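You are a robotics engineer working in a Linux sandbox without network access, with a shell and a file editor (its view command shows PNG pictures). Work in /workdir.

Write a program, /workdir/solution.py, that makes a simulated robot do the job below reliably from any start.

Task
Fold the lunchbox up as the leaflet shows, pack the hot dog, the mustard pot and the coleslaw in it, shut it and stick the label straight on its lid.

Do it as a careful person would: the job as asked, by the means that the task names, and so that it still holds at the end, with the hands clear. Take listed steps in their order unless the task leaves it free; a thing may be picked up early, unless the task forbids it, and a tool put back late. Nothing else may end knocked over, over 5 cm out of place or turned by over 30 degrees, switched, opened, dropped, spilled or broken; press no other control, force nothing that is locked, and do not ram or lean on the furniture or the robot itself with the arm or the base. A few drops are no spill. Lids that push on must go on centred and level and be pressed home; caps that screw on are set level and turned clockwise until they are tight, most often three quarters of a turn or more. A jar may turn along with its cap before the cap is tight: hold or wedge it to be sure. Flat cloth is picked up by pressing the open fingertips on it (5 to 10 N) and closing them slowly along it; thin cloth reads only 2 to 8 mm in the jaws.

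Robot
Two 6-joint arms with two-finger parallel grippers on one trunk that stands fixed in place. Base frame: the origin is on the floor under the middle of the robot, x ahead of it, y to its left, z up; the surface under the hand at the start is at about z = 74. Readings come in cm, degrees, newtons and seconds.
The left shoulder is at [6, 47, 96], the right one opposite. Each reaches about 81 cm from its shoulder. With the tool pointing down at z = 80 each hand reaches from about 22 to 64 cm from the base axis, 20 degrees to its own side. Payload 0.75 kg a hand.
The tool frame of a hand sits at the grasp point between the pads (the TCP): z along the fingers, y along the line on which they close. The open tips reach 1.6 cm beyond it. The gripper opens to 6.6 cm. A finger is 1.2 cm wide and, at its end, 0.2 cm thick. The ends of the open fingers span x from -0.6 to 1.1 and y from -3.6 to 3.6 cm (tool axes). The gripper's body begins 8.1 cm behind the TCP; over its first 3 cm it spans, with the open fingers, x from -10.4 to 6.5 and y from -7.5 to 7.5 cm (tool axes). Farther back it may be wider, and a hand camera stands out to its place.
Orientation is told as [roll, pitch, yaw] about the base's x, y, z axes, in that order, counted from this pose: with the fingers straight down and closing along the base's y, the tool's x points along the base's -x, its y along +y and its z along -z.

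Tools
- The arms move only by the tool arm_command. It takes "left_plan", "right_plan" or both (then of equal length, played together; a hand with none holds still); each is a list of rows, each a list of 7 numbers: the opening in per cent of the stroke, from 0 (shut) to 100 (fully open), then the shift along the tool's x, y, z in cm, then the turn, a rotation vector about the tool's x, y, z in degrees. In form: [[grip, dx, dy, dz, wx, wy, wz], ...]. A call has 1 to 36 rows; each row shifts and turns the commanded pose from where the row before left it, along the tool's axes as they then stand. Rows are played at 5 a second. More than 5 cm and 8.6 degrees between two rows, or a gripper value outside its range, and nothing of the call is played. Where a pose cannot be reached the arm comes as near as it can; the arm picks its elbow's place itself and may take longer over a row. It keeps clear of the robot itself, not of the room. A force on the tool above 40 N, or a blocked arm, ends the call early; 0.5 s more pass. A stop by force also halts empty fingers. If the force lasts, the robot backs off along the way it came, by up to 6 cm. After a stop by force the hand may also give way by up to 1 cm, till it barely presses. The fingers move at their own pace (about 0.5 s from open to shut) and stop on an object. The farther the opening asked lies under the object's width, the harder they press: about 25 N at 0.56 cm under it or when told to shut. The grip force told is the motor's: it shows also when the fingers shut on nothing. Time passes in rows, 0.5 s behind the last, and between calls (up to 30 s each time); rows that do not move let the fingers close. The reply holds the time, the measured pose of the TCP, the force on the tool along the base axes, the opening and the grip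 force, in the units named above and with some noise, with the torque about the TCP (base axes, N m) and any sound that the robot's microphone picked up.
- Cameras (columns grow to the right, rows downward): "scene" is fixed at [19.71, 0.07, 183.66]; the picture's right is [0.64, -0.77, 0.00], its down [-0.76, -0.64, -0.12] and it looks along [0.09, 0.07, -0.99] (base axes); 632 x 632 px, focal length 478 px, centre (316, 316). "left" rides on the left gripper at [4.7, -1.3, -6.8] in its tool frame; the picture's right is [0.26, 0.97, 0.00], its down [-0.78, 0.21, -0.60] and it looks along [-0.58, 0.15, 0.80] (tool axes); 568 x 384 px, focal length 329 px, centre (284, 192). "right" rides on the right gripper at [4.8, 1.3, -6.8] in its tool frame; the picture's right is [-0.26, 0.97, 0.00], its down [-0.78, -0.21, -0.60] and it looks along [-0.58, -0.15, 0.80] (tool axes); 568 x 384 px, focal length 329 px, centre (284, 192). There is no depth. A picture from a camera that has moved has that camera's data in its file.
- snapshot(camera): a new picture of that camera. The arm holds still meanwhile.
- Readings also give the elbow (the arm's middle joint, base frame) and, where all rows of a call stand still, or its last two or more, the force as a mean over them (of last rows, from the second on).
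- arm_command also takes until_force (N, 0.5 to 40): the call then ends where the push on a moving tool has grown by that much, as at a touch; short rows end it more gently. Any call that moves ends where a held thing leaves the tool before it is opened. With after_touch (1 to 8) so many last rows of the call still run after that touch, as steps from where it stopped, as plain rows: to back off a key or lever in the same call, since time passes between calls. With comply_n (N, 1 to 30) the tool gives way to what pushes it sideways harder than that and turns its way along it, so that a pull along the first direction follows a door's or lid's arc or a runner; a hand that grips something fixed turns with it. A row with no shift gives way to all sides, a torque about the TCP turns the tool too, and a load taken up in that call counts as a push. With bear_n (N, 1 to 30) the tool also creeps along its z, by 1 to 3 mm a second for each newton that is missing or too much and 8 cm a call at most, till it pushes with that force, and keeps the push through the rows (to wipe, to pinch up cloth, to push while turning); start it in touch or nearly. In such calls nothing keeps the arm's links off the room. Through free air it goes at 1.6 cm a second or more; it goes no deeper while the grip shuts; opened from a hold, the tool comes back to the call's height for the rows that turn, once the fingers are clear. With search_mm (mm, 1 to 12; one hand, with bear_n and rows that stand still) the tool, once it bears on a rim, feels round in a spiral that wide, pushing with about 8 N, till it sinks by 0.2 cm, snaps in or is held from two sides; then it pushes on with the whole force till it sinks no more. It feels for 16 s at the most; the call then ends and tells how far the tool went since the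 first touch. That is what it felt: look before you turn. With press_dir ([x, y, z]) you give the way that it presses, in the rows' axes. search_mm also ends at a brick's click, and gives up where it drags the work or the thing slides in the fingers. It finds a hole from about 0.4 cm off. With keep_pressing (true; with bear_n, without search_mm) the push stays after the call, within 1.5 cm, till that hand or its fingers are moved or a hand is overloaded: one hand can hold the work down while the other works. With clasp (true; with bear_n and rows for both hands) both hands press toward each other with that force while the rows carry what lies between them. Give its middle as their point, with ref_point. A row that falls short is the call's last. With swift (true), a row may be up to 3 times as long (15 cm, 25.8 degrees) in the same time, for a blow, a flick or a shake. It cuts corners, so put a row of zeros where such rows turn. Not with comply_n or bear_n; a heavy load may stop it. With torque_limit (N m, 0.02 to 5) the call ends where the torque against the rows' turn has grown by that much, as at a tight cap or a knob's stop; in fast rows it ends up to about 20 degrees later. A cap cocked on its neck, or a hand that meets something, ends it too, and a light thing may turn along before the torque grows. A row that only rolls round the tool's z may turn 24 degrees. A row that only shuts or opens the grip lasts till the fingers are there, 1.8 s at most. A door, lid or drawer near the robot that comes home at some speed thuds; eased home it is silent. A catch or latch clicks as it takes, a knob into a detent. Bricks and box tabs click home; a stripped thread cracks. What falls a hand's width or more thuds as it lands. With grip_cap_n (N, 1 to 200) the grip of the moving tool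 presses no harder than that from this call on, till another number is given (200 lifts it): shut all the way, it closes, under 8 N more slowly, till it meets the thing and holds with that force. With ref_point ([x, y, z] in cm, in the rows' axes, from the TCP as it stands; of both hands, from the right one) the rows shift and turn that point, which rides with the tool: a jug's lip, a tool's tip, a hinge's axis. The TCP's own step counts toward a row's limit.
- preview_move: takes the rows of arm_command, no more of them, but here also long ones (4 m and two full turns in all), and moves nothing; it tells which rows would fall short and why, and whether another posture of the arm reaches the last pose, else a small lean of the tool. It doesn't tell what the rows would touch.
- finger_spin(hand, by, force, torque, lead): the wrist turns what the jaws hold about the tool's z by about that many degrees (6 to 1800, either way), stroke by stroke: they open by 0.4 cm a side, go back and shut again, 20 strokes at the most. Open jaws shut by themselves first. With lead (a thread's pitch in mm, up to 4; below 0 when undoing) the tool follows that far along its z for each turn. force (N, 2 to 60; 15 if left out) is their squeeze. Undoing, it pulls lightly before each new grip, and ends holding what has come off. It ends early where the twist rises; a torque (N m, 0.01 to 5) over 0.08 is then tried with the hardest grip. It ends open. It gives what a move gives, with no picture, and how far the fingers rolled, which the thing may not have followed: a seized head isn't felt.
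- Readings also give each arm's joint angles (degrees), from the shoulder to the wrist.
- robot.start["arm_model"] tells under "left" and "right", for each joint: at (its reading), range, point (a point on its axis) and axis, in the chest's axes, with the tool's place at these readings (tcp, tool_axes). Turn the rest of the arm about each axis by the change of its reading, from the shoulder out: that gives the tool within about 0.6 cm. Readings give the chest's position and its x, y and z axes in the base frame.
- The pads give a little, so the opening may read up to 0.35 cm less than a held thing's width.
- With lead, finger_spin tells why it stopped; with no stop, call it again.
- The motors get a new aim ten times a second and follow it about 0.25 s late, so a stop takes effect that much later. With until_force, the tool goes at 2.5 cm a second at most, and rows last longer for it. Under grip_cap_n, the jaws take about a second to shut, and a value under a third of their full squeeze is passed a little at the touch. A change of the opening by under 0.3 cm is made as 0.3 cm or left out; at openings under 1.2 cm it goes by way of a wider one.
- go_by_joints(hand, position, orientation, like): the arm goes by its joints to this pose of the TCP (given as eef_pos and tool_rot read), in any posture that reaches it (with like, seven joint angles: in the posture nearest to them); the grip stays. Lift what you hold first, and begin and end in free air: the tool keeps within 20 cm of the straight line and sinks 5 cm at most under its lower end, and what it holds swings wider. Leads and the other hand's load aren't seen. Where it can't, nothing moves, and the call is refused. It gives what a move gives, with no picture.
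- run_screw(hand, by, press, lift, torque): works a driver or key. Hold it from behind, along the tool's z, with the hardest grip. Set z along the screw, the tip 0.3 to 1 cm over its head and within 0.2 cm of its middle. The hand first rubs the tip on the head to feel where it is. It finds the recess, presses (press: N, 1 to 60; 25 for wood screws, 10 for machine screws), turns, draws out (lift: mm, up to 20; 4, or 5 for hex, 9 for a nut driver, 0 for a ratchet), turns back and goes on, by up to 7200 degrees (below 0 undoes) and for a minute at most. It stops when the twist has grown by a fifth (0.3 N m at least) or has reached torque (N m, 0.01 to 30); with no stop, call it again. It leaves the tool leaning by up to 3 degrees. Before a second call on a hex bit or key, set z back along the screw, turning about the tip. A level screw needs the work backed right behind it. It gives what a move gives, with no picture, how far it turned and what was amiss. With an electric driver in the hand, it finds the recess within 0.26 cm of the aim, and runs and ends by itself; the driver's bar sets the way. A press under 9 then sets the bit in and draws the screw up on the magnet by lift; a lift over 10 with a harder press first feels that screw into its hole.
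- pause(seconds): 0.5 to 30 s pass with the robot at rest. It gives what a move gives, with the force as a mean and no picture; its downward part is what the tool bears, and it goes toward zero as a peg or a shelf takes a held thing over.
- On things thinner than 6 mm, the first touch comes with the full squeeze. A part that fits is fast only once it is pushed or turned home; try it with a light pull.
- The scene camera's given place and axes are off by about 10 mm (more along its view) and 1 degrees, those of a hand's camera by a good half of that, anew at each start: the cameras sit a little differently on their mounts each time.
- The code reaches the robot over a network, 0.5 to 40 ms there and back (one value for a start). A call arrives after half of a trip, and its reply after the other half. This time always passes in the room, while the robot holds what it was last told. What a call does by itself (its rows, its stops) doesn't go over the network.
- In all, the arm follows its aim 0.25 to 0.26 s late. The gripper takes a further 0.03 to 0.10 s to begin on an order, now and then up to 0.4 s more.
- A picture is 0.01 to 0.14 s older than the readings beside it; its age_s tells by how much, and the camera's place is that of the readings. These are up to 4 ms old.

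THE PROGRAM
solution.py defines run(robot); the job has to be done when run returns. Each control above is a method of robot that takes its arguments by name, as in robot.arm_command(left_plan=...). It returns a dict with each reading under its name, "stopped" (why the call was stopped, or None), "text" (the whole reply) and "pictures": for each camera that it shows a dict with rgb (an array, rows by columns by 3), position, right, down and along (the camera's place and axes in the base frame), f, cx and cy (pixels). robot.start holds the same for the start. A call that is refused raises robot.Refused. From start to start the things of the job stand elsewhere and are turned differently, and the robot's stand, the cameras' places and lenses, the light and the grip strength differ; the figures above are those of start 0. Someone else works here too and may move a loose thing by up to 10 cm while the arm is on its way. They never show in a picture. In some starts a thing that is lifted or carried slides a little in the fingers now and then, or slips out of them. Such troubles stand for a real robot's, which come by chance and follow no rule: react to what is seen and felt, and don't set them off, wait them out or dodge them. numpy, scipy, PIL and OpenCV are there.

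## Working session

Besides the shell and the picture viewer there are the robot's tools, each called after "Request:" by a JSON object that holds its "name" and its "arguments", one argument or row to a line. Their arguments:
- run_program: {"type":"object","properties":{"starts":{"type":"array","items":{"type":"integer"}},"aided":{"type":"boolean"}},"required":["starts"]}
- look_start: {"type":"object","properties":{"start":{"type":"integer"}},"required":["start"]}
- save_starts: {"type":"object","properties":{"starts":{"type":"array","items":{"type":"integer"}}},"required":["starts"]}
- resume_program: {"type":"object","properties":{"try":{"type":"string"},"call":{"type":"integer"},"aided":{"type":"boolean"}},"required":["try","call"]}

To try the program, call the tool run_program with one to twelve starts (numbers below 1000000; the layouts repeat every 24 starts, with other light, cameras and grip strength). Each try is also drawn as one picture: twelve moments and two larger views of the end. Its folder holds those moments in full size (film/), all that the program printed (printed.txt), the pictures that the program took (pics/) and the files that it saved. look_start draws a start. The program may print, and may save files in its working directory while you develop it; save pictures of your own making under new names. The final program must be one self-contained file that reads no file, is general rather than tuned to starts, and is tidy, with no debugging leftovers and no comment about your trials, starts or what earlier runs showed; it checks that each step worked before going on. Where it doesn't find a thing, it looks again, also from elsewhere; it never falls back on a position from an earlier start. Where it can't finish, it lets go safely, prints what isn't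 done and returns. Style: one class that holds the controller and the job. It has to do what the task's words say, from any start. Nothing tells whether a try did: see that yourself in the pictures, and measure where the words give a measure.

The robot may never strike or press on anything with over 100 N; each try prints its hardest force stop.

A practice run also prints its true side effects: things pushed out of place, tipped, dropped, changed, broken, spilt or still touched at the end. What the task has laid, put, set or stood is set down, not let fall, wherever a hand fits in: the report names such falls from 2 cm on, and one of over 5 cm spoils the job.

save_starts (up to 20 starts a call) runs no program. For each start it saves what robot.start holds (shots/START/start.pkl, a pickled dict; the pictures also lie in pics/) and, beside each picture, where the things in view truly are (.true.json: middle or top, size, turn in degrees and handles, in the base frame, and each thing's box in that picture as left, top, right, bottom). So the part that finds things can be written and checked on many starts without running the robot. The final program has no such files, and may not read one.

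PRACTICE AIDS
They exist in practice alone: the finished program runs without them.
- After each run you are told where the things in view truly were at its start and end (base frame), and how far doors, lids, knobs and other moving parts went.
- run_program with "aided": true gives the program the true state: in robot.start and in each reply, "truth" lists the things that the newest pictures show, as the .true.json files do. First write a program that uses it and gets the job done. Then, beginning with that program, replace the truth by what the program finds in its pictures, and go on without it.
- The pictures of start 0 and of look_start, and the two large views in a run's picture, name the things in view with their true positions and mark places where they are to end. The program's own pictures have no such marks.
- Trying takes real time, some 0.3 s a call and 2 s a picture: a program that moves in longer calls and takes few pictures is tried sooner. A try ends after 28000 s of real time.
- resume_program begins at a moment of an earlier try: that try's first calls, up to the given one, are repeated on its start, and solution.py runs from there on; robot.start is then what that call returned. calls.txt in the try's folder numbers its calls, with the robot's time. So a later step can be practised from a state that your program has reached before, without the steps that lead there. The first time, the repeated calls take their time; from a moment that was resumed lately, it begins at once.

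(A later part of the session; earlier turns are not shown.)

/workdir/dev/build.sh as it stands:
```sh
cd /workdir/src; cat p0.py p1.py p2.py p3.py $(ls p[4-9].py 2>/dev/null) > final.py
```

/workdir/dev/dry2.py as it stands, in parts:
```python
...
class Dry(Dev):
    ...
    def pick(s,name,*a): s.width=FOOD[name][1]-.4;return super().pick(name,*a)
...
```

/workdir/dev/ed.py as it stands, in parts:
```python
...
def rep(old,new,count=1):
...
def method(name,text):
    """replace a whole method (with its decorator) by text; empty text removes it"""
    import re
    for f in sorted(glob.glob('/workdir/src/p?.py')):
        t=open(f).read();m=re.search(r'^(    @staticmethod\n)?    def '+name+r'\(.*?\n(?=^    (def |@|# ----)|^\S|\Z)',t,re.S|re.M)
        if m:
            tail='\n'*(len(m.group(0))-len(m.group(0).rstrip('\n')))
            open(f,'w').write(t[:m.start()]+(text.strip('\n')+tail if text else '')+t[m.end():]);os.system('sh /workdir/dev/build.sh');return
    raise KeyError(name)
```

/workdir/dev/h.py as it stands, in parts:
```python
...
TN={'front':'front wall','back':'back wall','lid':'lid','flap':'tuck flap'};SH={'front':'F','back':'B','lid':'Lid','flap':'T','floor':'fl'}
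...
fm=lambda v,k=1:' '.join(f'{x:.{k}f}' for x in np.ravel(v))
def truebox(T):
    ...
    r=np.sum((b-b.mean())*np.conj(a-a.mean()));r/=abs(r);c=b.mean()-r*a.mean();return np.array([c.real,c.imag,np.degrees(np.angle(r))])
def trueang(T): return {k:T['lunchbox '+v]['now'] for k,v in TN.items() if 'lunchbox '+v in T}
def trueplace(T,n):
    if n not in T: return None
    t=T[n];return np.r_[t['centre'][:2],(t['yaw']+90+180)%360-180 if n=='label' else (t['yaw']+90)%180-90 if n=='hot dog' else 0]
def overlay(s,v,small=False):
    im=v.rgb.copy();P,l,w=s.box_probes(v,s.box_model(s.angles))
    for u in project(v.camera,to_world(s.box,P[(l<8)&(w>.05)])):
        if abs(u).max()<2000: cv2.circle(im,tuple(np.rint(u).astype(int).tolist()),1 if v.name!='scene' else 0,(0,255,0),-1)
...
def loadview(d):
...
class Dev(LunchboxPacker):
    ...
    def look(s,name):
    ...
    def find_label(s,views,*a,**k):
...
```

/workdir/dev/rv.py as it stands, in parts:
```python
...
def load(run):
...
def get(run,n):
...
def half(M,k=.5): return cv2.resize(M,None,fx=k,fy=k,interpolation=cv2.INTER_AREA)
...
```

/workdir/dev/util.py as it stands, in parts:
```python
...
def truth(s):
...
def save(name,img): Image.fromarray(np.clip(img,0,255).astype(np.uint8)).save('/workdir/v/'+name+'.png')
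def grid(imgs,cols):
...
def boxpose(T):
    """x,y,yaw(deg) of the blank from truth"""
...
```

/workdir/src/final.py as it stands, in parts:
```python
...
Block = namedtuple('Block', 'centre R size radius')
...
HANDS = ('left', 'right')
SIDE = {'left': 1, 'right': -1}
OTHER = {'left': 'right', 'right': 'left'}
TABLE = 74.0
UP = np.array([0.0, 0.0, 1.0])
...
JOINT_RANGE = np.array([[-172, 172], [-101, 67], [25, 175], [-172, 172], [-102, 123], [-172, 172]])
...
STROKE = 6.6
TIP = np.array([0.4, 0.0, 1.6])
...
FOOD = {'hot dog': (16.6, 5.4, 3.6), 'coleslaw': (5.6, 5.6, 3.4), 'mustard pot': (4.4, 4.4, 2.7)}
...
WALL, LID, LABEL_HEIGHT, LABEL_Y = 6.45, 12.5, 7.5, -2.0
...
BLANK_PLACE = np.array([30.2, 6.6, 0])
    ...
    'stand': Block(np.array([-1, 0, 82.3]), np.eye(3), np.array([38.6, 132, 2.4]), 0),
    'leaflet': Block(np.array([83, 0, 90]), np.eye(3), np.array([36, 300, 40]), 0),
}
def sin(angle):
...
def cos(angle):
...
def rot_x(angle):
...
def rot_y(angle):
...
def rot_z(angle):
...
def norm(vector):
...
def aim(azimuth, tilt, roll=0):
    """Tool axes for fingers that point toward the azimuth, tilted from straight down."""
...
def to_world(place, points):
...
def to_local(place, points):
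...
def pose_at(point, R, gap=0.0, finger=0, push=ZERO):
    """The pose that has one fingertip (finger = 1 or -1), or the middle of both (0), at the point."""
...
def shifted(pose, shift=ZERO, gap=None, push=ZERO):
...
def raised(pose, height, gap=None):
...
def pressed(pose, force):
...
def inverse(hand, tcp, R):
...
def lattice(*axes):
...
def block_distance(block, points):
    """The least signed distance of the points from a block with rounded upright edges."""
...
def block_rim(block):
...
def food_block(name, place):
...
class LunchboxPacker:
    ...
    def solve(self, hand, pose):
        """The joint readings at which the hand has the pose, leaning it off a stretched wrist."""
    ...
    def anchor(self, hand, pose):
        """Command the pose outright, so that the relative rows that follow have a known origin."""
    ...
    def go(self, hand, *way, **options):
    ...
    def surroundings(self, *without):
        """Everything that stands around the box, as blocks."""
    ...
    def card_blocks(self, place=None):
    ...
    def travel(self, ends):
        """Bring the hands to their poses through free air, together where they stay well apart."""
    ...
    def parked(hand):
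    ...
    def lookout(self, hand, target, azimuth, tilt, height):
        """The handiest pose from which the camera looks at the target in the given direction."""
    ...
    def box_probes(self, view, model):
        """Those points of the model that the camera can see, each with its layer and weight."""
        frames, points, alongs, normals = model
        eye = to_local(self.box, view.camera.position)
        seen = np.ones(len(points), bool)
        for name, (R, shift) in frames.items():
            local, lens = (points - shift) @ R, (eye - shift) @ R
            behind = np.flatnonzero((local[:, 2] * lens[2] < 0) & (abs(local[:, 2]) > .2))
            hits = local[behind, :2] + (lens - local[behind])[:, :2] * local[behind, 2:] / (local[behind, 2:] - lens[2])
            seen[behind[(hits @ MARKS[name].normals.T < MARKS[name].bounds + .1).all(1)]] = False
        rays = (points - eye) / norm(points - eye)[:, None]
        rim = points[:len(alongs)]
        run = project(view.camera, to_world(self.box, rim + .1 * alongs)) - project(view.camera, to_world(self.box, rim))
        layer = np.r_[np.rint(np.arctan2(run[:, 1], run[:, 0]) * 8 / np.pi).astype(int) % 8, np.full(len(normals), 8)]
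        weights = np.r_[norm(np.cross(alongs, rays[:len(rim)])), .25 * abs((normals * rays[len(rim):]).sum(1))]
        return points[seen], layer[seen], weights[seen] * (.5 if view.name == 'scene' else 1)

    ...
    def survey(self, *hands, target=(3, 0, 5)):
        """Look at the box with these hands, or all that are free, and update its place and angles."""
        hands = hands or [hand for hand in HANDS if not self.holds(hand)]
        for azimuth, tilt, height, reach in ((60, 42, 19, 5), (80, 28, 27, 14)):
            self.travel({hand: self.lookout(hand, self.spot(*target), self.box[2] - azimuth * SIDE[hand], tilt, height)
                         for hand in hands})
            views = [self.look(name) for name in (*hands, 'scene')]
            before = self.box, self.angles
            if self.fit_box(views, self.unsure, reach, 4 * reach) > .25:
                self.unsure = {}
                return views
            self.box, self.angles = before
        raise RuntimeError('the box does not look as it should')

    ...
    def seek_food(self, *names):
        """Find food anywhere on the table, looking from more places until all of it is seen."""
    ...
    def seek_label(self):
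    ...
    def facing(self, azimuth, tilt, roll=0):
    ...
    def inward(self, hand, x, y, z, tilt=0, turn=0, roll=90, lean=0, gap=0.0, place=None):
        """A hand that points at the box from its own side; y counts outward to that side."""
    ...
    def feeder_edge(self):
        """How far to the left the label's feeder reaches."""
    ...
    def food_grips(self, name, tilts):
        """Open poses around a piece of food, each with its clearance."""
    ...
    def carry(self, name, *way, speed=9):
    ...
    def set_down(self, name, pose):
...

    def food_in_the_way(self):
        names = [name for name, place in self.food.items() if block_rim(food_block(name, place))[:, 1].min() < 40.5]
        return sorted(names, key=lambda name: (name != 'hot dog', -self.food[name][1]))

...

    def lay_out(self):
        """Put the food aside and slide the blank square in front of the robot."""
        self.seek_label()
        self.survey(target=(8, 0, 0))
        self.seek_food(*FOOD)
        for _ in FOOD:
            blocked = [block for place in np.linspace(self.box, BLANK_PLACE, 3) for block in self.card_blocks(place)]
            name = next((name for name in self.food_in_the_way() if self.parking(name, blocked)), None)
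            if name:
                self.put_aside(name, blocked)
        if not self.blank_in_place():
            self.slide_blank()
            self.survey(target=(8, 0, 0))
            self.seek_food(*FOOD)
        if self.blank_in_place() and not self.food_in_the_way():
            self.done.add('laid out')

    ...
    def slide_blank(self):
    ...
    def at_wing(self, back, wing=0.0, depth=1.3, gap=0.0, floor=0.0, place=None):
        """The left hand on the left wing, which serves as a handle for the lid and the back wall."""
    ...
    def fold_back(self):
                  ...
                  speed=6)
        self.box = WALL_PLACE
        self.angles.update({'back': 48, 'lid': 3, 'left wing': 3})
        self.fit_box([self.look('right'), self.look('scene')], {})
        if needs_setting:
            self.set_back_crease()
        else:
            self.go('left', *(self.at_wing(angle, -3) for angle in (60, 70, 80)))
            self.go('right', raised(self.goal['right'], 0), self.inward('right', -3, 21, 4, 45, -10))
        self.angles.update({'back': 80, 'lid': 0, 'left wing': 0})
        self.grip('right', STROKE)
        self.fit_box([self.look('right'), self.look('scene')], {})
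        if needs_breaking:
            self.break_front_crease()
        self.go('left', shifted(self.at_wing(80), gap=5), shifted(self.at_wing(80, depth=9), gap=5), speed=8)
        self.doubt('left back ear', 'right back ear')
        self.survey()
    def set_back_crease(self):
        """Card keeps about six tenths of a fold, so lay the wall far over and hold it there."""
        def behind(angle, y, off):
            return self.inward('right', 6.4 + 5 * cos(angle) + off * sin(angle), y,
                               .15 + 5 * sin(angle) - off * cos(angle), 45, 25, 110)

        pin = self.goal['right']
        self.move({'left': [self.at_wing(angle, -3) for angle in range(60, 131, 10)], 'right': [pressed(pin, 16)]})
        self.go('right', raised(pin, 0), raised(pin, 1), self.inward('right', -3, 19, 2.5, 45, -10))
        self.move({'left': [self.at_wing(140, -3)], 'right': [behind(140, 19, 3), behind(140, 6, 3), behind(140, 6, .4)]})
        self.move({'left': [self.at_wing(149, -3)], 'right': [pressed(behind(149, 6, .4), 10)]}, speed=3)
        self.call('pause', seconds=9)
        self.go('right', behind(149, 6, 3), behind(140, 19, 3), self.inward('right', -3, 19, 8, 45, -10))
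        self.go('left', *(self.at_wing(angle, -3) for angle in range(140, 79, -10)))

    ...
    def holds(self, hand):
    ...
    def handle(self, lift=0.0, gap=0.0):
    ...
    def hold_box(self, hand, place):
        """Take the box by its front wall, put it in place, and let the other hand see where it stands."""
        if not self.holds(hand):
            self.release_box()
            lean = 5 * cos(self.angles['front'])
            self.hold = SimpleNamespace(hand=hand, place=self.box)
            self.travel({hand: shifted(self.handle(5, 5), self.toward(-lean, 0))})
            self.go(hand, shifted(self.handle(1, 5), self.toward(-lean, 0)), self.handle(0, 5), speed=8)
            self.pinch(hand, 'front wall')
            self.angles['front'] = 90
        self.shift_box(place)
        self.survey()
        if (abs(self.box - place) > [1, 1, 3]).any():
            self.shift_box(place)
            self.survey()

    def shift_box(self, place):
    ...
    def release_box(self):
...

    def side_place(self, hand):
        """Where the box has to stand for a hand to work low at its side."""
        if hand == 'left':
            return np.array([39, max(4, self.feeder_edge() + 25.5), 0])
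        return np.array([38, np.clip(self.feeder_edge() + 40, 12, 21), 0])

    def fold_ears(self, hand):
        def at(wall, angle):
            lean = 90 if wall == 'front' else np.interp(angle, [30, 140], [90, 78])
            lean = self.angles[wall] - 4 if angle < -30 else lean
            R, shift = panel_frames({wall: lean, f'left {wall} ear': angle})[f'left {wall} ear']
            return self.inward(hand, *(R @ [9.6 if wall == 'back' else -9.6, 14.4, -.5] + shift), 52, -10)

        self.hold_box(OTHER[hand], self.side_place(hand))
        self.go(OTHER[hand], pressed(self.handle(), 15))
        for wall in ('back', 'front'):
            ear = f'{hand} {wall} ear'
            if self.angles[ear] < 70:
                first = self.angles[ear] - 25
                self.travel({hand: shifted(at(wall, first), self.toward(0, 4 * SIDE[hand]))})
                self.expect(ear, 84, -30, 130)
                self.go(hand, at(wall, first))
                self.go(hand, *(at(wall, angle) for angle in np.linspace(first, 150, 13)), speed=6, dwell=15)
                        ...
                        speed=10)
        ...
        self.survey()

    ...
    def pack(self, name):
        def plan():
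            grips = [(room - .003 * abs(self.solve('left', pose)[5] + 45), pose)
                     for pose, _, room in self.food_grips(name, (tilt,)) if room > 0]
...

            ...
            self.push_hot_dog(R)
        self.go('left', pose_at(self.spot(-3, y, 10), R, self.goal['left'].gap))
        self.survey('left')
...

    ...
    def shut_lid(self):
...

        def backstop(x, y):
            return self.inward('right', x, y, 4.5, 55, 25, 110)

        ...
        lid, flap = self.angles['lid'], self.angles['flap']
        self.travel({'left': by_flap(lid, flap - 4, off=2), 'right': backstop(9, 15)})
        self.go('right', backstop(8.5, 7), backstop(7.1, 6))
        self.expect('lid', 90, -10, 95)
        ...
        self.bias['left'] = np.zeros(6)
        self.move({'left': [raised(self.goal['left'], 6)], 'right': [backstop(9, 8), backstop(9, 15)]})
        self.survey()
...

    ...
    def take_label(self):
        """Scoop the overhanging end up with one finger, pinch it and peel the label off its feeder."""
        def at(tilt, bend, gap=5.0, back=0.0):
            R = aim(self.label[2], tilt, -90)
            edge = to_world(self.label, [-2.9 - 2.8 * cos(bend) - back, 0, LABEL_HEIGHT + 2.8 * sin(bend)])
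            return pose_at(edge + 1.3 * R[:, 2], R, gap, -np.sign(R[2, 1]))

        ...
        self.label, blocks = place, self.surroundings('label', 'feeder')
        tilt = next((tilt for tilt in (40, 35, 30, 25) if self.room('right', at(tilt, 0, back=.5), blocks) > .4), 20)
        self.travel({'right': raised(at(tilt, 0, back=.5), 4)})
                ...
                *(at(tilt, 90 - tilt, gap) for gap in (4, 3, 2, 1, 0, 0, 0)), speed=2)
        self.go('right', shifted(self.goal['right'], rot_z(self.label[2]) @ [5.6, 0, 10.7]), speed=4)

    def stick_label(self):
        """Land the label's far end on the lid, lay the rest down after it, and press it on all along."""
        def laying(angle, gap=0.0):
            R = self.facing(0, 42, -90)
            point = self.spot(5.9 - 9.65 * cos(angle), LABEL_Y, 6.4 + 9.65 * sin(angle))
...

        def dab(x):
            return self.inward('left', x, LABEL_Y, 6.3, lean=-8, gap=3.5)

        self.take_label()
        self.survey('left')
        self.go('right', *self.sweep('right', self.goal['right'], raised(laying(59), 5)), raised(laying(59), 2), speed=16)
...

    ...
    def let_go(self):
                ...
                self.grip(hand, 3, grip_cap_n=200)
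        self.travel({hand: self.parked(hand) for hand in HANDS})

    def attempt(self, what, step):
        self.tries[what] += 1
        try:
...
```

View /workdir/v/a.png

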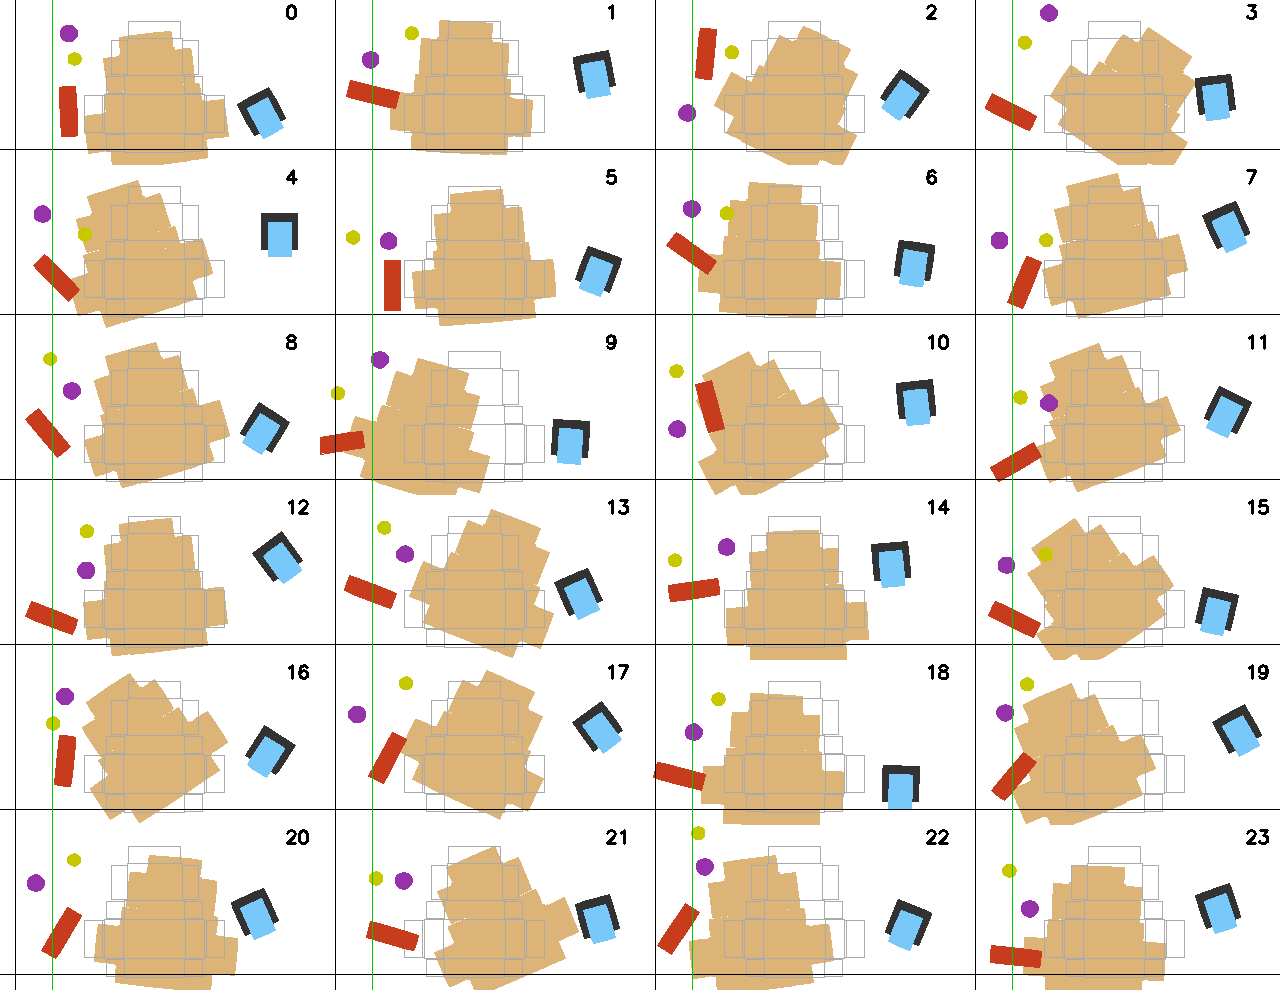

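```bash
cd /workdir/dev; awk '/^## \[30\]/,/^## \[82\]/' ../runs/082_start1/out.txt | sed 's/lay_out:[0-9]*>//' | sed -n 18,48p | cut -c1-150; python3 - <<'EOF'
from rv import *
V,F=load('082_start1')
for n,v in V.items():
    if 36<n<96: print(n,v['name'],[fm(v['T'][k]['centre']) if k in v['T'] else '-' for k in FOOD])
save('a',half(grid([loadview(V[k]).rgb[::-1,::-1] for k in(32,41,43,54,63,65)],3),.7))
EOF
```

```text
  [48] 70.2 put_aside:1113>set_down:1076>carry:1070 L(0.8 33.7 0.9) e(-1 2 -0) F(2 -1 4) g5.24
  [49] 71.5 put_aside:1113>set_down:1077 L(0.5 33.6 1.0) e(-4 1 -0) F(2 0 -8) g6.59
  [50] 72.6 put_aside:1115 L(1.2 33.7 7.2) e(3 2 2) F(-1 1 -7) g6.59
  [51] 76.3 put_aside:1110>pick:1048>travel:589 L(14.9 32.0 17.0) e(1 2 0) F(-9 -2 -1) g6.59
* coleslaw[52] (47.5 41.8 0.0) err(-0.3 0.1 0.0)
  [53] 80.6 put_aside:1110>pick:1060>travel:589 L(17.2 31.1 8.1) e(3 1 1) F(-9 2 2) g6.59
* coleslaw[54] (47.5 41.8 0.0) err(-0.3 0.1 0.0)
  [55] 82.2 put_aside:1110>pick:1063 L(16.9 30.9 1.0) e(-0 -1 0) F(1 -1 4) g6.59
  [56] 85.1 put_aside:1110>pick:1064 L(16.8 30.9 0.8) e(-1 -1 -2) F(-1 1 3) g5.13
  [57] 86.0 put_aside:1110>pick:1066>carry:1070 L(16.6 31.1 2.0) e(-2 0 -2) F(0 0 -8) g5.13
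  [58] 87.8 put_aside:1112>carry:1070 L(16.9 34.6 5.4) e(0 3 -0) F(8 -0 -6) g5.24
  [59] 89.1 put_aside:1113>set_down:1076>carry:1070 L(16.8 34.7 1.1) e(-1 4 2) F(1 -0 8) g5.21
  [60] 90.5 put_aside:1113>set_down:1077 L(16.6 34.6 1.0) e(-3 3 -0) F(4 -0 -4) g6.59
  [61] 91.6 put_aside:1115 L(16.9 34.7 7.0) e(0 4 0) F(-0 1 -7) g6.59
  [62] 96.0 put_aside:1110>pick:1048>travel:589 L(23.6 18.1 16.9) e(-1 -1 -1) F(-13 8 -2) g6.59
* mustard pot[63] (56.4 28.1 0.0) err(-0.2 0.1 0.0)
  [64] 98.2 put_aside:1110>pick:1060>travel:589 L(26.5 17.8 8.1) e(2 0 1) F(-13 5 2) g6.59
* mustard pot[65] (56.5 28.3 0.0) err(-0.1 0.2 0.0)
  [66] 99.8 put_aside:1110>pick:1063 L(26.4 17.9 0.7) e(1 0 -3) F(2 -2 3) g6.59
  [67] 103.5 put_aside:1110>pick:1064 L(26.3 18.0 0.3) e(-1 2 -7) F(-6 2 4) g4.02
  [68] 104.3 put_aside:1110>pick:1066>carry:1070 L(26.3 18.0 1.9) e(-1 2 -3) F(1 -1 -6) g4.02
  [69] 107.2 put_aside:1112>carry:1070 L(24.9 34.7 5.5) e(0 0 1) F(15 -0 -5) g4.02
  [70] 108.5 put_aside:1113>set_down:1076>carry:1070 L(24.7 35.0 0.7) e(-2 3 -2) F(3 -1 3) g4.02
  [71] 109.9 put_aside:1113>set_down:1077 L(24.5 35.0 0.7) e(-4 3 -3) F(6 -1 -3) g6.59
  [72] 111.0 put_aside:1115 L(25.2 34.8 7.1) e(3 1 1) F(-1 1 -6) g6.59
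  [73] 116.3 slide_blank:1152>travel:589 L(0.1 12.1 2.0) e(1 1 -0) F(7 -6 -6) g0.00 R(0.1 -11.7 1.8) e(1 3 -2) F(-5 -10 3) g0.00
  [74] 118.9 slide_blank:1153 L(0.7 7.4 0.3) e(3 3 3) F(-4 12 13) g0.00 R(1.5 -16.6 0.3) e(-1 3 3) F(6 12 -2) g0.00
  [75] 119.8 slide_blank:1155 L(0.2 11.9 4.1) e(2 -1 1) F(-0 2 -7) g0.00 R(0.1 -11.9 3.9) e(1 1 -1) F(-1 -1 -6) g0.00
  [76] 122.0 survey:913>travel:589 L(-0.4 15.0 18.8) e(-0 -0 -2) F(6 -4 -2) g6.59 R(-0.4 -15.1 18.9) e(0 -1 -1) F(8 10 -2) g6.56
* fit[79] q0.41 true(30.1 6.9 -1.1) err(0.1 -0.1 0.1) 
  [80] 125.0 seek_food:967>travel:589 L(2.5 35.7 27.2) e(2 -1 2) F(1 -2 -7) g6.59
38 left ['36.6 40.5 76.0', '48.3 41.3 75.7', '57.1 27.6 75.3']
39 scene ['36.6 40.5 76.0', '48.3 41.3 75.7', '57.1 27.6 75.3']
41 left ['36.6 40.5 76.0', '48.3 41.3 75.7', '57.1 27.6 75.3']
43 left ['36.6 40.5 76.0', '48.3 41.3 75.7', '57.1 27.6 75.3']
52 left ['32.4 44.9 75.8', '48.3 41.3 75.7', '57.1 27.6 75.3']
54 left ['32.4 44.9 75.8', '48.3 41.3 75.7', '57.1 27.6 75.3']
63 left ['32.4 44.9 75.8', '48.5 45.0 75.7', '57.1 27.6 75.3']
65 left ['32.4 44.9 75.8', '48.5 45.0 75.7', '57.1 27.6 75.3']
77 left ['32.4 44.9 75.8', '44.3 40.4 75.7', '56.5 44.7 75.3']
78 right ['32.4 44.9 75.8', '44.3 40.4 75.7', '56.5 44.7 75.3']
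79 scene ['32.4 44.9 75.8', '44.3 40.4 75.7', '56.5 44.7 75.3']
81 left ['32.4 44.9 75.8', '44.3 40.4 75.7', '56.5 44.7 75.3']
82 scene ['32.4 44.9 75.8', '44.3 40.4 75.7', '56.5 44.7 75.3']
84 right ['32.4 44.9 75.8', '44.3 40.4 75.7', '56.5 44.7 75.3']
86 left ['32.4 44.9 75.8', '44.3 40.4 75.7', '56.5 44.7 75.3']
87 right ['32.4 44.9 75.8', '44.3 40.4 75.7', '56.5 44.7 75.3']
88 scene ['32.4 44.9 75.8', '44.3 40.4 75.7', '56.5 44.7 75.3']
90 left ['32.4 44.9 75.8', '44.3 40.4 75.7', '56.5 44.7 75.3']
91 scene ['32.4 44.9 75.8', '44.3 40.4 75.7', '56.5 44.7 75.3']
93 left ['32.4 44.9 75.8', '44.3 40.4 75.7', '56.5 44.7 75.3']
95 left ['32.4 44.9 75.8', '44.3 40.4 75.7', '56.5 44.7 75.3']
```

View /workdir/v/a.png

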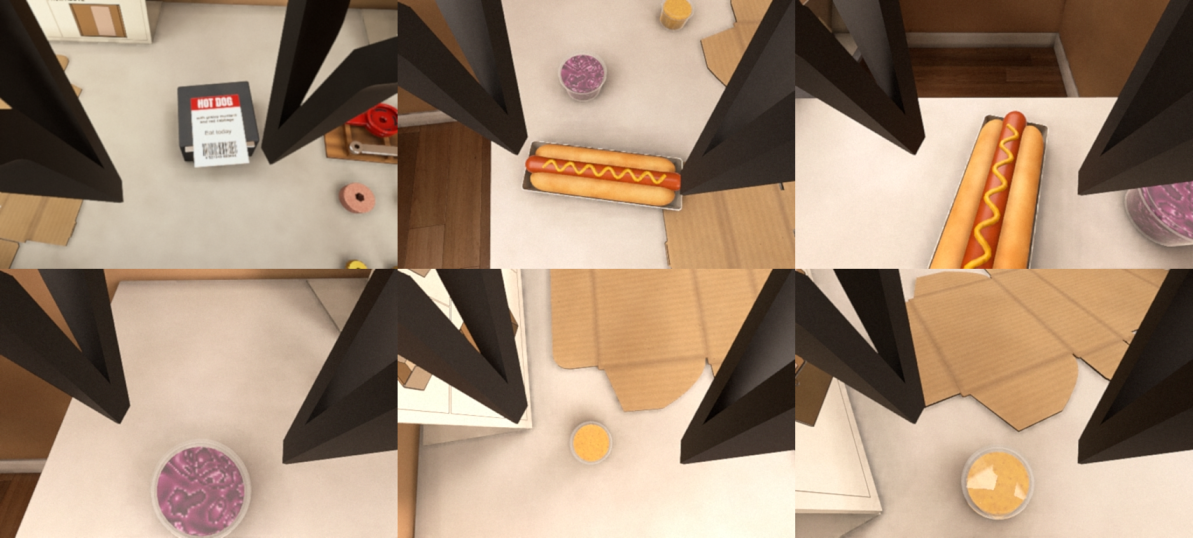

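```bash
cd /workdir/dev; python3 - <<'EOF'
from ed import *
t=open('h.py').read()
t=t.replace("""def trueang(T): return {k:T['lunchbox '+v]['now'] for k,v in TN.items() if 'lunchbox '+v in T}""",
"""def trueang(T):
    A={k:T['lunchbox '+v]['now'] for k,v in TN.items() if 'lunchbox '+v in T};b=truebox(T)
    for w in('back','front'):
        for h in HANDS:
            e=T.get(f'lunchbox {h} {w} ear')
            if e and w not in A and b is not None: A[w]=np.degrees(np.arctan2(abs(e['axis'][2]),SIDE[h]*(np.array(e['axis'])@rot_z(b[2]))[0]))
    return A""")
open('h.py','w').write(t)
rep("""    'leaflet': Block(np.array([83, 0, 90]), np.eye(3), np.array([36, 300, 40]), 0),""",
    """    'leaflet': Block(np.array([74, 5, 86]), rot_y(20), np.array([6, 46, 32]), 0),""")
method('parking','''
    def transfer(self, name, place):
        """The best grip and release pose for putting food in another place, or None."""
        origin, others, options = self.food[name], self.surroundings(name, 'table'), []
        for grip, tilt, room in self.food_grips(name, (0, -14, 14, -26, 26)):
            release = pose_at(to_world(place, to_local(origin, grip.p)), rot_z(place[2] - origin[2]) @ grip.R, STROKE)
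            room = min(room, *(self.room('left', raised(release, z), others) for z in (0, 8)))
            if room > .3:
                strain = max(self.strain('left', pose) for pose in (grip, release))
                options.append((room - .02 * abs(tilt) - strain, grip, release))
        return max(options, key=lambda option: option[0])[1:] if options else None

    def next_transfer(self):
        """The first move toward the cheapest row of food beyond the working area, or None."""
        def gap(first, second):
            return block_distance(first.block, block_rim(second.block))

        def spots(name):
            origin = self.food[name]
            yaw = 180 * round(origin[2] / 180)
            for place in [origin, *lattice(np.arange(24, 59, 2), (46, 49), (yaw,))]:
                block, moved = food_block(name, place), place is not origin
                swept = self.clearance(block_rim(block) * [1, 1, 0] + TABLE * UP, path) < 1.5
                cost = 100 * swept + 30 * self.in_the_way(name, place) + moved * (5 + .1 * norm((place - origin)[:2]))
                if not moved or not swept and block_rim(block)[:, 0].min() > 21:
                    yield SimpleNamespace(name=name, place=place, block=block, moved=moved, cost=cost)

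        path = [block for place in np.linspace(self.box, BLANK_PLACE, 3) for block in self.card_blocks(place)]
        choices, refused = [list(spots(name)) for name in self.food], []
        for row in sorted(itertools.product(*choices), key=lambda row: sum(spot.cost for spot in row)):
            if all(gap(a, b) > 2.8 for a, b in itertools.combinations(row, 2) if a.moved or b.moved):
                if not any(spot.moved for spot in row):
                    break
                for spot in row:
                    if spot.moved and id(spot) not in refused and all(
                            min(gap(spot, now), gap(now, spot)) > 2.8 for now, *_ in choices if now.name != spot.name):
                        if self.transfer(spot.name, spot.place):
                            return spot.name, spot.place
                        refused.append(id(spot))
        return None
''')
method('food_in_the_way','''
    @staticmethod
    def in_the_way(name, place):
        return block_rim(food_block(name, place))[:, 1].min() < 40.5
''')
method('put_aside','''
    def put_aside(self, name, place):
        def plan():
            choice[:] = self.transfer(name, place) or ()
            if not choice:
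                raise RuntimeError(f'there is no room to put the {name} aside')
            return choice[0]

        choice = []
        grip = self.pick(name, plan)
        self.carry(name, raised(grip, 4.4), raised(choice[1], 4.4))
        self.set_down(name, choice[1])
        self.food[name] = place
        self.go('left', raised(choice[1], 6), grip_cap_n=200)
''')
method('lay_out','''
    def lay_out(self):
        """Put the food aside and slide the blank square in front of the robot."""
        if self.label is None:
            self.seek_label()
        for _ in range(4):
            self.seek_food(*FOOD)
            for move in itertools.islice(iter(self.next_transfer, None), 4):
                self.put_aside(*move)
            self.survey(target=(8, 0, 0))
            if not (abs(self.box - BLANK_PLACE) < [.8, 1.2, 3]).all():
                self.slide_blank()
            elif not any(self.in_the_way(*food) for food in self.food.items()):
                return self.done.add('laid out')
''')
method('blank_in_place','')
rep('''    @staticmethod
    def clearance(points, blocks):''','''    def strain(self, hand, pose):
        """Grows from 0 to 1 as the wrist is rolled to the end of its range."""
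        return (abs(self.solve(hand, pose)[[3, 5]]).max() / JOINT_RANGE[5, 1]) ** 4

    @staticmethod
    def clearance(points, blocks):''')
rep("(room - .003 * abs(self.solve('left', pose)[5] + 45), pose)","(room - self.strain('left', pose), pose)")
rep('''        if not self.holds(hand):
            self.release_box()
            lean''','''        if not self.holds(hand):
            if self.hold:
                self.shift_box(np.minimum(place, [np.inf, 12, np.inf]))
                self.release_box()
                self.survey()
            lean''')
rep('''        self.hold_box(OTHER[hand], self.side_place(hand))
        self.go(OTHER[hand], pressed(self.handle(), 15))''','''        self.hold_box(OTHER[hand], self.side_place(hand, 34))
        self.go(OTHER[hand], pressed(self.handle(), 15))''')
rep("self.side_place(hand))","self.side_place(hand, 41))")
method('side_place','''
    def side_place(self, hand, elbow_room):
        """Where the box has to stand for a hand to work low at its side."""
        if hand == 'left':
            return np.array([39, max(4, self.feeder_edge() + 25.5), 0])
        return np.array([38, np.clip(self.feeder_edge() + elbow_room, 10, 21), 0])
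''')
rep('''raised(pin, 1), self.inward('right', -3, 19, 2.5, 45, -10))
        self.move({'left': [self.at_wing(140, -3)], 'right': [behind(140, 19, 3), behind(140, 6, 3), behind(140, 6, .4)]})''',
'''raised(pin, 1), self.inward('right', -3, 18.5, 5, 35, -10))
        self.move({'left': [self.at_wing(140, -3)],
                   'right': [behind(140, 18, 6), behind(140, 6, 3), behind(140, 6, .4)]})''')
rep("behind(149, 6, 3), behind(140, 19, 3), self.inward('right', -3, 19, 8, 45, -10))","behind(149, 6, 3), behind(140, 18, 7), self.inward('right', -3, 19, 12, 45, -10))")
rep("self.inward('right', -3, 21, 4, 45, -10))","self.inward('right', -3, 19, 12, 45, -10))")
rep('''        self.travel({hand: self.parked(hand) for hand in HANDS})
''','''        self.travel({hand: self.parked(hand) for hand in HANDS})
        for hand in HANDS:
            self.anchor(hand, self.parked(hand))
''')
rep("((60, 42, 19, 5), (80, 28, 27, 14))","((55, 36, 26, 5), (80, 25, 29, 14))")
rep('''        weights = np.r_[norm(np.cross(alongs, rays[:len(rim)])), .25 * abs((normals * rays[len(rim):]).sum(1))]
''','''        size = norm(eye - 4 * UP) / np.maximum(norm(points - eye), 10)
        weights = np.r_[norm(np.cross(alongs, rays[:len(rim)])) * size[:len(rim)],
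                        .25 * abs((normals * rays[len(rim):]).sum(1)) * size[len(rim):] ** 2]
''')
rep('''            R = aim(self.label[2], tilt, -90)
''','''            R = aim(self.label[2], tilt, roll)
''')
rep('''        tilt = next((tilt for''','''        roll = -90 if place[2] < 15 else 90
        tilt = next((tilt for''')
rep('''@ [5.6, 0, 10.7]), speed=4)
''','''@ [5.6, 0, 10.7]), speed=4)
        return roll
''')
rep("R = self.facing(0, 42, -90)","R = self.facing(0, 42, roll)")
rep("        self.take_label()\n","        roll = self.take_label()\n")
EOF
python3 rv.py 082_start4 118; export OMP_NUM_THREADS=1 OPENBLAS_NUM_THREADS=1; time python3 dry2.py | sed 's/## end//' | awk '/^[0-9]+  \[/{printf "%s;",$0;next}{print}'
```

```text
Traceback (most recent call last):
  File "/workdir/dev/rv.py", line 2, in <module>
    from h import *
  File "/workdir/dev/h.py", line 6, in <module>
    _sp=importlib.util.spec_from_file_location('final',os.environ.get('FINAL','/workdir/src/final.py'));final=importlib.util.module_from_spec(_sp);sys.modules['final']=final;_sp.loader.exec_module(final)
                                                                                                                                                                              ~~~~~~~~~~~~~~~~~~~~~~^^^^^^^
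  File "/workdir/src/final.py", line 56, in <module>
    'leaflet': Block(np.array([74, 5, 86]), rot_y(20), np.array([6, 46, 32]), 0),
                                            ^^^^^
NameError: name 'rot_y' is not defined
Traceback (most recent call last):
  File "/workdir/dev/dry2.py", line 2, in <module>
    from h import *
  File "/workdir/dev/h.py", line 6, in <module>
    _sp=importlib.util.spec_from_file_location('final',os.environ.get('FINAL','/workdir/src/final.py'));final=importlib.util.module_from_spec(_sp);sys.modules['final']=final;_sp.loader.exec_module(final)
                                                                                                                                                                              ~~~~~~~~~~~~~~~~~~~~~~^^^^^^^
  File "/workdir/src/final.py", line 56, in <module>
    'leaflet': Block(np.array([74, 5, 86]), rot_y(20), np.array([6, 46, 32]), 0),
                                            ^^^^^
NameError: name 'rot_y' is not defined

real	0m0.482s
user	0m0.401s
sys	0m0.039s
```

```bash
cd /workdir/dev; python3 - <<'EOF'
from ed import *
rep("Block(np.array([74, 5, 86]), rot_y(20), np.array([6, 46, 32]), 0),","Block(np.array([71.5, 5, 86]), Rotation.from_euler('y', .35).as_matrix(), np.array([6, 46, 32]), 0),")
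EOF
cat > dry.sh <<'EOF'
cd /workdir/dev; export OMP_NUM_THREADS=1 OPENBLAS_NUM_THREADS=1; python3 dry2.py "$@" | sed 's/## end//; s/ real [0-9]*s//' | awk '/^[0-9]+  \[/{printf "%s;",$0;next}{print}'
EOF
python3 rv.py 082_start4 118; time sh dry.sh
```

```text
0.2585834356716928 {'B': 80, 'Lid': -1, 'lW': 11, 'rW': -25, 'F': 22, 'lBE': -3, 'rBE': -4}
0 While trying to stick the label on: the right arm would be at the end of a joint | Not done: stick the label on |  [313] 802s
1  [294] 736s;2  [294] 734s;3  [293] 746s;4  [281] 711s;5  [284] 713s;6  [293] 733s;7 While trying to stick the label on: the right arm would be at the end of a joint | Not done: stick the label on |  [319] 792s
8  [294] 732s;9  [293] 740s;10  [285] 724s;11  [293] 730s;12 While trying to stick the label on: the right arm would be at the end of a joint | Not done: stick the label on |  [328] 808s
13 While trying to stick the label on: the right arm would be at the end of a joint | Not done: stick the label on |  [329] 860s
14  [284] 724s;15  [293] 735s;16  [293] 732s;17 While trying to stick the label on: the right arm would be at the end of a joint | Not done: stick the label on |  [320] 792s
18  [293] 734s;19 While trying to stick the label on: the right arm would be at the end of a joint | Not done: stick the label on |  [329] 810s
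20 While trying to stick the label on: the right arm would be at the end of a joint | Not done: stick the label on |  [320] 845s
21 While trying to stick the label on: the right arm would be at the end of a joint | Not done: stick the label on |  [328] 857s
22  [294] 734s;23 Not done: make room, raise the back wall, raise the front wall, fold the right ears, fold the left ears, lock the left side, lock the right side, pack |  [783] 1166s
fold_back>set_back_crease/r/body/feeder x7 3:0.1 9:0.1 13:0.1 20:0.1 0:0.4
fold_back>set_back_crease/l/body/table x23 0:0.6 1:0.6 2:0.6 3:0.6 4:0.6
fold_front/l/roll x23 0:4.8 1:4.8 2:4.8 3:4.8 4:4.8
pack>travel/L-R x23 0:0.3 1:0.3 2:0.3 3:0.3 4:0.3
pack>survey>travel/L-R x23 0:0.4 1:0.4 2:0.4 3:0.4 4:0.4
pack/L-R x23 0:1.1 1:1.1 2:1.1 3:1.1 4:1.1
stick_label>take_label/r/roll x1 0:7.5
let_go>travel/r/f/label x4 0:0.3 13:0.6 20:0.7 21:0.7
let_go>travel/r/f/feeder x1 0:0.5
stick_label/L-R x15 1:0.5 2:0.5 3:0.5 4:0.5 5:0.5
fold_ears/r/body/feeder x5 11:0.2 13:0.2 3:0.5 16:0.8 2:0.9
lay_out>put_aside>pick/l/f/leaflet x1 3:-0.0
put_aside>pick>carry/l/f/leaflet x1 3:0.4
fold_back>set_back_crease/r/body/label x4 14:0.3 20:0.4 9:0.6 3:0.8
shut_lid>travel/r/body/feeder x2 14:-2.2 7:-0.4
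shut_lid/r/body/feeder x2 14:-2.2 7:-0.4
calibrate>travel/l/roll x1 9:2.2
lay_out>put_aside>pick/l/f/stand x1 11:0.5
fold_ears>travel/r/body/feeder x1 13:0.9
let_go>grip/r/f/label x3 13:0.0 20:0.0 21:0.0
fold_front>pin>travel/r/body/feeder x2 20:0.4 14:0.7
fold_front>pin/r/body/feeder x2 20:0.4 14:0.7
fold_front/r/body/feeder x2 20:0.4 14:0.7
fold_side>roll_side>travel/l/body/hot dog x2 14:1.0 20:1.0
shut_lid>travel/r/body/label x1 14:0.3
shut_lid>travel/r/f/feeder x1 14:0.5
shut_lid/r/body/label x1 14:0.3
shut_lid/r/f/feeder x1 14:0.5
shut_lid>survey>travel/r/body/feeder x1 14:-0.4
fold_side>roll_side/l/body/hot dog x1 20:1.0
fold_side>roll_side>travel/r/body/feeder x1 20:1.0
fold_wing/r/body/label x1 20:1.0
real	2m51.000s
user	5m13.103s
sys	0m0.533s
```

```bash
cd /workdir/dev; cat > t1.py <<'EOF'
from dry2 import *
for n in(0,7,12,13,17,19,20,21,2,8,16,18,4):
    T=truth(n);L=trueplace(T,'label');o=f'{n} {fm(L,0)}'
    for roll in(-90,90):
        for d in((-5.7,7.5),(3,20)):
            R=aim(L[2],40,roll);p=to_world(L,[d[0],0,d[1]]);o+=' | '+fm(inverse('right',p-R@TIP,R)[3:],0)
    print(o)
for roll in(-90,90):
  for az in(-20,0,20):
    R=aim(az,42,roll);print(roll,az,[fm(inverse('right',np.array(p)-R@TIP,R),0) for p in((39,4,93),(34,4,82))])
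T=truth(23);print([trueplace(T,k) for k in FOOD],boxpose(T))
EOF
python3 t1.py; grep -E 'set_down:[0-9]* L|slide_blank:[0-9]*>' /tmp/dry/23/out.txt | head -12 | cut -c1-100
```

```text
0 29 -30 29 | -139 25 72 | -22 23 -59 | -146 24 -105 | -18 22 115
7 46 -32 24 | 168 14 98 | 6 19 -99 | 163 14 -78 | 9 19 78
12 45 -36 36 | 108 24 131 | 39 27 -147 | 105 24 -47 | 40 28 31
13 34 -29 24 | -140 23 71 | -27 21 -54 | -145 23 -107 | -24 20 122
17 44 -36 36 | 111 24 128 | 39 27 -147 | 108 25 -50 | 40 27 31
19 43 -36 29 | 135 20 116 | 28 21 -128 | 131 21 -62 | 30 22 48
20 37 -28 24 | -145 21 71 | -24 20 -58 | -150 20 -107 | -21 19 118
21 35 -35 16 | -149 23 75 | -21 20 -62 | -155 23 -102 | -17 20 113
2 35 -29 -36 | -48 57 47 | -45 65 19 | -48 57 -132 | -45 65 -161
8 33 -29 -32 | -50 55 49 | -46 63 18 | -50 55 -130 | -46 63 -162
16 36 -30 -33 | -53 53 47 | -47 61 15 | -53 53 -132 | -47 60 -165
18 24 -29 -1 | -61 47 58 | -48 54 8 | -62 47 -121 | -48 54 -173
4 43 -35 0 | -113 23 53 | -38 26 -35 | -116 23 -125 | -37 25 143
  [26] 58.0 lay_out:1153>put_aside:1140>set_down:1083 L(19.2 33.5 1.0) e(-0 -0 0) F(-0 -0 0) g6.60
  [35] 71.3 lay_out:1153>put_aside:1140>set_down:1083 L(27.2 33.8 1.0) e(0 0 0) F(-0 -0 0) g6.60
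  [44] 83.8 lay_out:1153>put_aside:1140>set_down:1083 L(27.2 33.8 1.0) e(0 0 0) F(-0 -0 0) g6.60
  [53] 96.3 lay_out:1153>put_aside:1140>set_down:1083 L(27.2 33.8 1.0) e(0 0 0) F(-0 -0 0) g6.60
  [56] 102.8 lay_out:1156>slide_blank:1173>travel:593 L(4.0 12.0 2.0) e(-0 0 -0) F(-0 -0 0) g0.25 R(
  [67] 123.3 lay_out:1153>put_aside:1140>set_down:1083 L(21.8 39.4 1.0) e(0 0 0) F(-0 -0 0) g6.60
  [76] 135.8 lay_out:1153>put_aside:1140>set_down:1083 L(21.8 39.4 1.0) e(0 0 0) F(-0 -0 0) g6.60
  [85] 148.3 lay_out:1153>put_aside:1140>set_down:1083 L(21.8 39.4 1.0) e(0 0 0) F(-0 -0 0) g6.60
  [94] 160.8 lay_out:1153>put_aside:1140>set_down:1083 L(21.8 39.4 1.0) e(0 0 0) F(-0 -0 0) g6.60
  [105] 178.5 lay_out:1153>put_aside:1140>set_down:1083 L(21.8 39.4 1.0) e(0 0 0) F(-0 -0 0) g6.60
  [114] 191.0 lay_out:1153>put_aside:1140>set_down:1083 L(21.8 39.4 1.0) e(0 0 0) F(-0 -0 0) g6.60
  [123] 203.5 lay_out:1153>put_aside:1140>set_down:1083 L(21.8 39.4 1.0) e(0 0 0) F(-0 -0 0) g6.60Traceback (most recent call last):
  File "/workdir/dev/t1.py", line 10, in <module>
    R=aim(az,42,roll);print(roll,az,[fm(inverse('right',np.array(p)-R@TIP,R),0) for p in((39,4,93),(34,4,82))])
                                        ~~~~~~~^^^^^^^^^^^^^^^^^^^^^^^^^^^^^
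  File "/workdir/src/final.py", line 150, in inverse
    raise ValueError(f'the {hand} arm cannot reach that far')
ValueError: the right arm cannot reach that far
```

```bash
cd /workdir/dev; python3 - <<'EOF'
from ed import *
method('food_grips','''
    def food_grips(self, name, tilts, leans=(0,)):
        """Open poses around a piece of food, each with its slant and its clearance."""
        others = self.surroundings(name, 'table')
        for yaw, tilt, lean in itertools.product(range(0, 360, 180 if name == 'hot dog' else 15), tilts, leans):
            R = aim(self.food[name][2] + yaw, tilt) @ rot_x(lean)
            pose = pose_at(to_world(self.food[name], (1 + .02 * abs(lean)) * UP) + R[:, 2] * [1, 1, 0], R, STROKE)
            room = min(1.5, *(self.room('left', raised(pose, z), others) for z in (0, 8)))
            if room > .3:
                yield pose, abs(tilt) + 3 * abs(lean), room
''')
rep("""        for grip, tilt, room in self.food_grips(name, (0, -14, 14, -26, 26)):""",
"""        leans = (0, -10, 10, -20, 20) if name == 'hot dog' else (0,)
        for grip, slant, room in self.food_grips(name, (0, -14, 14, -26, 26), leans):""")
rep("room - .02 * abs(tilt) - strain","room - .02 * slant - strain")
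rep("""            grips = [(room - self.strain('left', pose), pose)
                     for pose, _, room in self.food_grips(name, (tilt,)) if room > 0]""",
"""            grips = [(room - self.strain('left', pose), pose) for pose, _, room in self.food_grips(name, (tilt,))]""")
rep("""            if all(gap(a, b) > 2.8 for a, b in itertools.combinations(row, 2) if a.moved or b.moved):
                if not any(spot.moved for spot in row):
                    break
                for spot in row:
                    if spot.moved and id(spot) not in refused and all(
                            min(gap(spot, now), gap(now, spot)) > 2.8 for now, *_ in choices if now.name != spot.name):
                        if self.transfer(spot.name, spot.place):
                            return spot.name, spot.place
                        refused.append(id(spot))
""","""            if not any(spot.moved for spot in row):
                break
            if all(spot.possible for spot in row) and all(itertools.starmap(apart, itertools.combinations(row, 2))):
                for spot in row:
                    if spot.moved and all(apart(spot, now) for now, *_ in choices if now.name != spot.name):
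                        spot.possible = self.transfer(spot.name, spot.place)
                        if spot.possible:
                            return spot.name, spot.place
""")
rep("""        def gap(first, second):
            return block_distance(first.block, block_rim(second.block))
""","""        def apart(first, second):
            return not (first.moved or second.moved) or block_distance(first.block, block_rim(second.block)) > 2.8
""")
rep("moved=moved, cost=cost)","moved=moved, cost=cost, possible=True)")
rep("        choices, refused = [list(spots(name)) for name in self.food], []","        choices = [list(spots(name)) for name in self.food]")
rep("""        def backstop(x, y):
            return self.inward('right', x, y, 4.5, 55, 25, 110)""","""        def backstop(x, y, z=4.5):
            return self.inward('right', x, y, z, 55, 25, 110)""")
rep("backstop(9, 15)","backstop(10, 14, 10)",2)
rep("self.go('right', backstop(8.5, 7), backstop(7.1, 6))","self.go('right', backstop(8.5, 7, 6), backstop(7.1, 6))")
rep("backstop(9, 8)","backstop(9, 7, 6)")
rep("pose_at(self.spot(-3, y, 10), R, self.goal['left'].gap)","pose_at(self.spot(-2, y + 3, 10), R, self.goal['left'].gap)")
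rep("self.side_place(hand, 34)","self.side_place(hand, 35)")
method('take_label','''
    def at_label(self, grip, bend, gap=5.0, back=0.0):
        """The lower fingertip under the label's overhanging end when that is bent up by some angle."""
        R = rot_z(self.label[2]) @ grip
        edge = to_world(self.label, [-2.9 - 2.8 * cos(bend) - back, 0, LABEL_HEIGHT + 2.8 * sin(bend)])
        inward = rot_z(self.label[2]) @ (grip[:, 2] * [1, 0, 1])
        return pose_at(edge + 1.3 * inward / norm(inward), R, gap, -np.sign(R[2, 1]))

    def take_label(self):
        """Scoop the overhanging end up with one finger, pinch it and peel the label off its feeder."""
        def merit(option):
            start = self.at_label(aim(0, option[0], -90) @ rot_y(option[1]), 0, back=.5)
            poses = [shifted(start, share * peel) for share in (0, .4, .8, 1.3)]
            room = min(self.room('right', pose, self.surroundings('label', 'feeder')) for pose in poses)
            if room < -50:
                return -np.inf
            bend = min(self.solve('right', pose)[4] for pose in poses)
            return 40 * min(room, .5) + 3 * min(bend, 21) + option[0] - .2 * abs(option[1])

        self.seek_label()
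        self.travel({'right': self.lookout('right', to_world(self.label, LABEL_HEIGHT * UP), self.label[2], 8, 21)})
        place = self.find_label([self.look('right')], self.label, 2, 8)
        if place is None:
            raise RuntimeError('the label is not where it was seen')
        self.label, peel = place, rot_z(place[2]) @ [5.6, 0, 10.7]
        tilt, swing = max(itertools.product((40, 35, 30, 25), (0, 10, 20, 30)), key=merit)
        grip = aim(0, tilt, -90) @ rot_y(swing)
        at = partial(self.at_label, grip)
        self.travel({'right': raised(at(0, back=.5), 4)})
        self.go('right', at(0, back=.5), speed=6)
        self.go('right', *map(at, np.linspace(0, 90 - tilt, 5)),
                *(at(90 - tilt, gap) for gap in (4, 3, 2, 1, 0, 0, 0)), speed=2)
        self.go('right', shifted(self.goal['right'], peel), speed=4)
        return grip
''')
rep("R = self.facing(0, 42, roll)","R = rot_z(self.box[2]) @ rot_y(np.degrees(np.arcsin(abs(grip[2, 1]))) - 42) @ grip")
rep("        roll = self.take_label()\n","        grip = self.take_label()\n")
rep("LABEL_Y, 6.3, lean=-8, gap=3.5)","LABEL_Y, 6.3, lean=np.interp(x, [-5, 4], [-6, 3]), gap=3.5)")
EOF
python3 - <<'EOF'
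from h import *
for sw in(0,20): g=aim(0,35,-90)@rot_y(sw);print(g[:,2],(rot_y(np.degrees(np.arcsin(abs(g[2,1])))-42)@g)[:,1],aim(0,42,-90)[:,1])
EOF
sh dry.sh 0 7 12 13 14 17 19 20 21 23 4 18
```

```text
[ 0.57  0.   -0.82] [-0.74  0.   -0.67] [-0.74  0.   -0.67]
[ 0.54 -0.34 -0.77] [-0.74  0.   -0.67] [-0.74  0.   -0.67]
0  [293] 736s;7 While trying to stick the label on: the right arm cannot reach that far | Not done: stick the label on |  [319] 807s
12 While trying to stick the label on: the right arm would be at the end of a joint | Not done: stick the label on |  [328] 849s
13  [294] 738s;14  [284] 723s;17 While trying to stick the label on: the right arm would be at the end of a joint | Not done: stick the label on |  [320] 833s
19 While trying to stick the label on: the right arm cannot reach that far | Not done: stick the label on |  [329] 824s
20  [285] 723s;21  [293] 736s;23  [293] 734s;4  [281] 709s;18  [293] 733s;fold_back>set_back_crease/r/body/feeder x5 13:0.1 20:0.1 23:0.2 0:0.4 14:0.5
fold_back>set_back_crease/l/body/table x12 0:0.6 4:0.6 7:0.6 12:0.6 13:0.6
fold_front/l/roll x12 0:4.8 4:4.8 7:4.8 12:4.8 13:4.8
fold_ears>hold_box>release_box/L-R x5 0:1.2 13:1.2 14:1.2 20:1.2 23:1.2
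pack>travel/L-R x12 0:0.3 4:0.3 7:0.3 12:0.3 13:0.3
pack>survey>travel/L-R x12 0:0.4 4:0.4 7:0.4 12:0.4 13:0.4
fold_wing>hold_box>travel/L-R x12 0:1.1 4:1.1 7:1.1 12:1.1 13:1.1
stick_label/L-R x7 4:0.7 20:0.7 23:0.7 0:0.8 14:1.0
stick_label>take_label>travel/r/roll x1 12:7.0
let_go>grip/r/f/label x2 12:0.0 17:0.0
let_go>travel/r/f/label x2 12:0.6 17:0.6
stick_label>take_label/r/body/stand x1 13:0.8
fold_back>set_back_crease/r/body/label x2 14:0.3 20:0.4
fold_front>pin>travel/r/body/feeder x2 20:0.4 14:0.7
fold_front>pin/r/body/feeder x2 20:0.4 14:0.7
fold_front/r/body/feeder x2 20:0.4 14:0.7
fold_side>roll_side>travel/l/body/hot dog x2 14:1.0 20:1.0
fold_side>roll_side/l/body/hot dog x1 20:1.0
fold_side>roll_side>travel/r/body/feeder x1 20:1.0
fold_wing/r/body/label x1 20:1.0
stick_label/r/elbow x3 4:9 20:9 23:9
```

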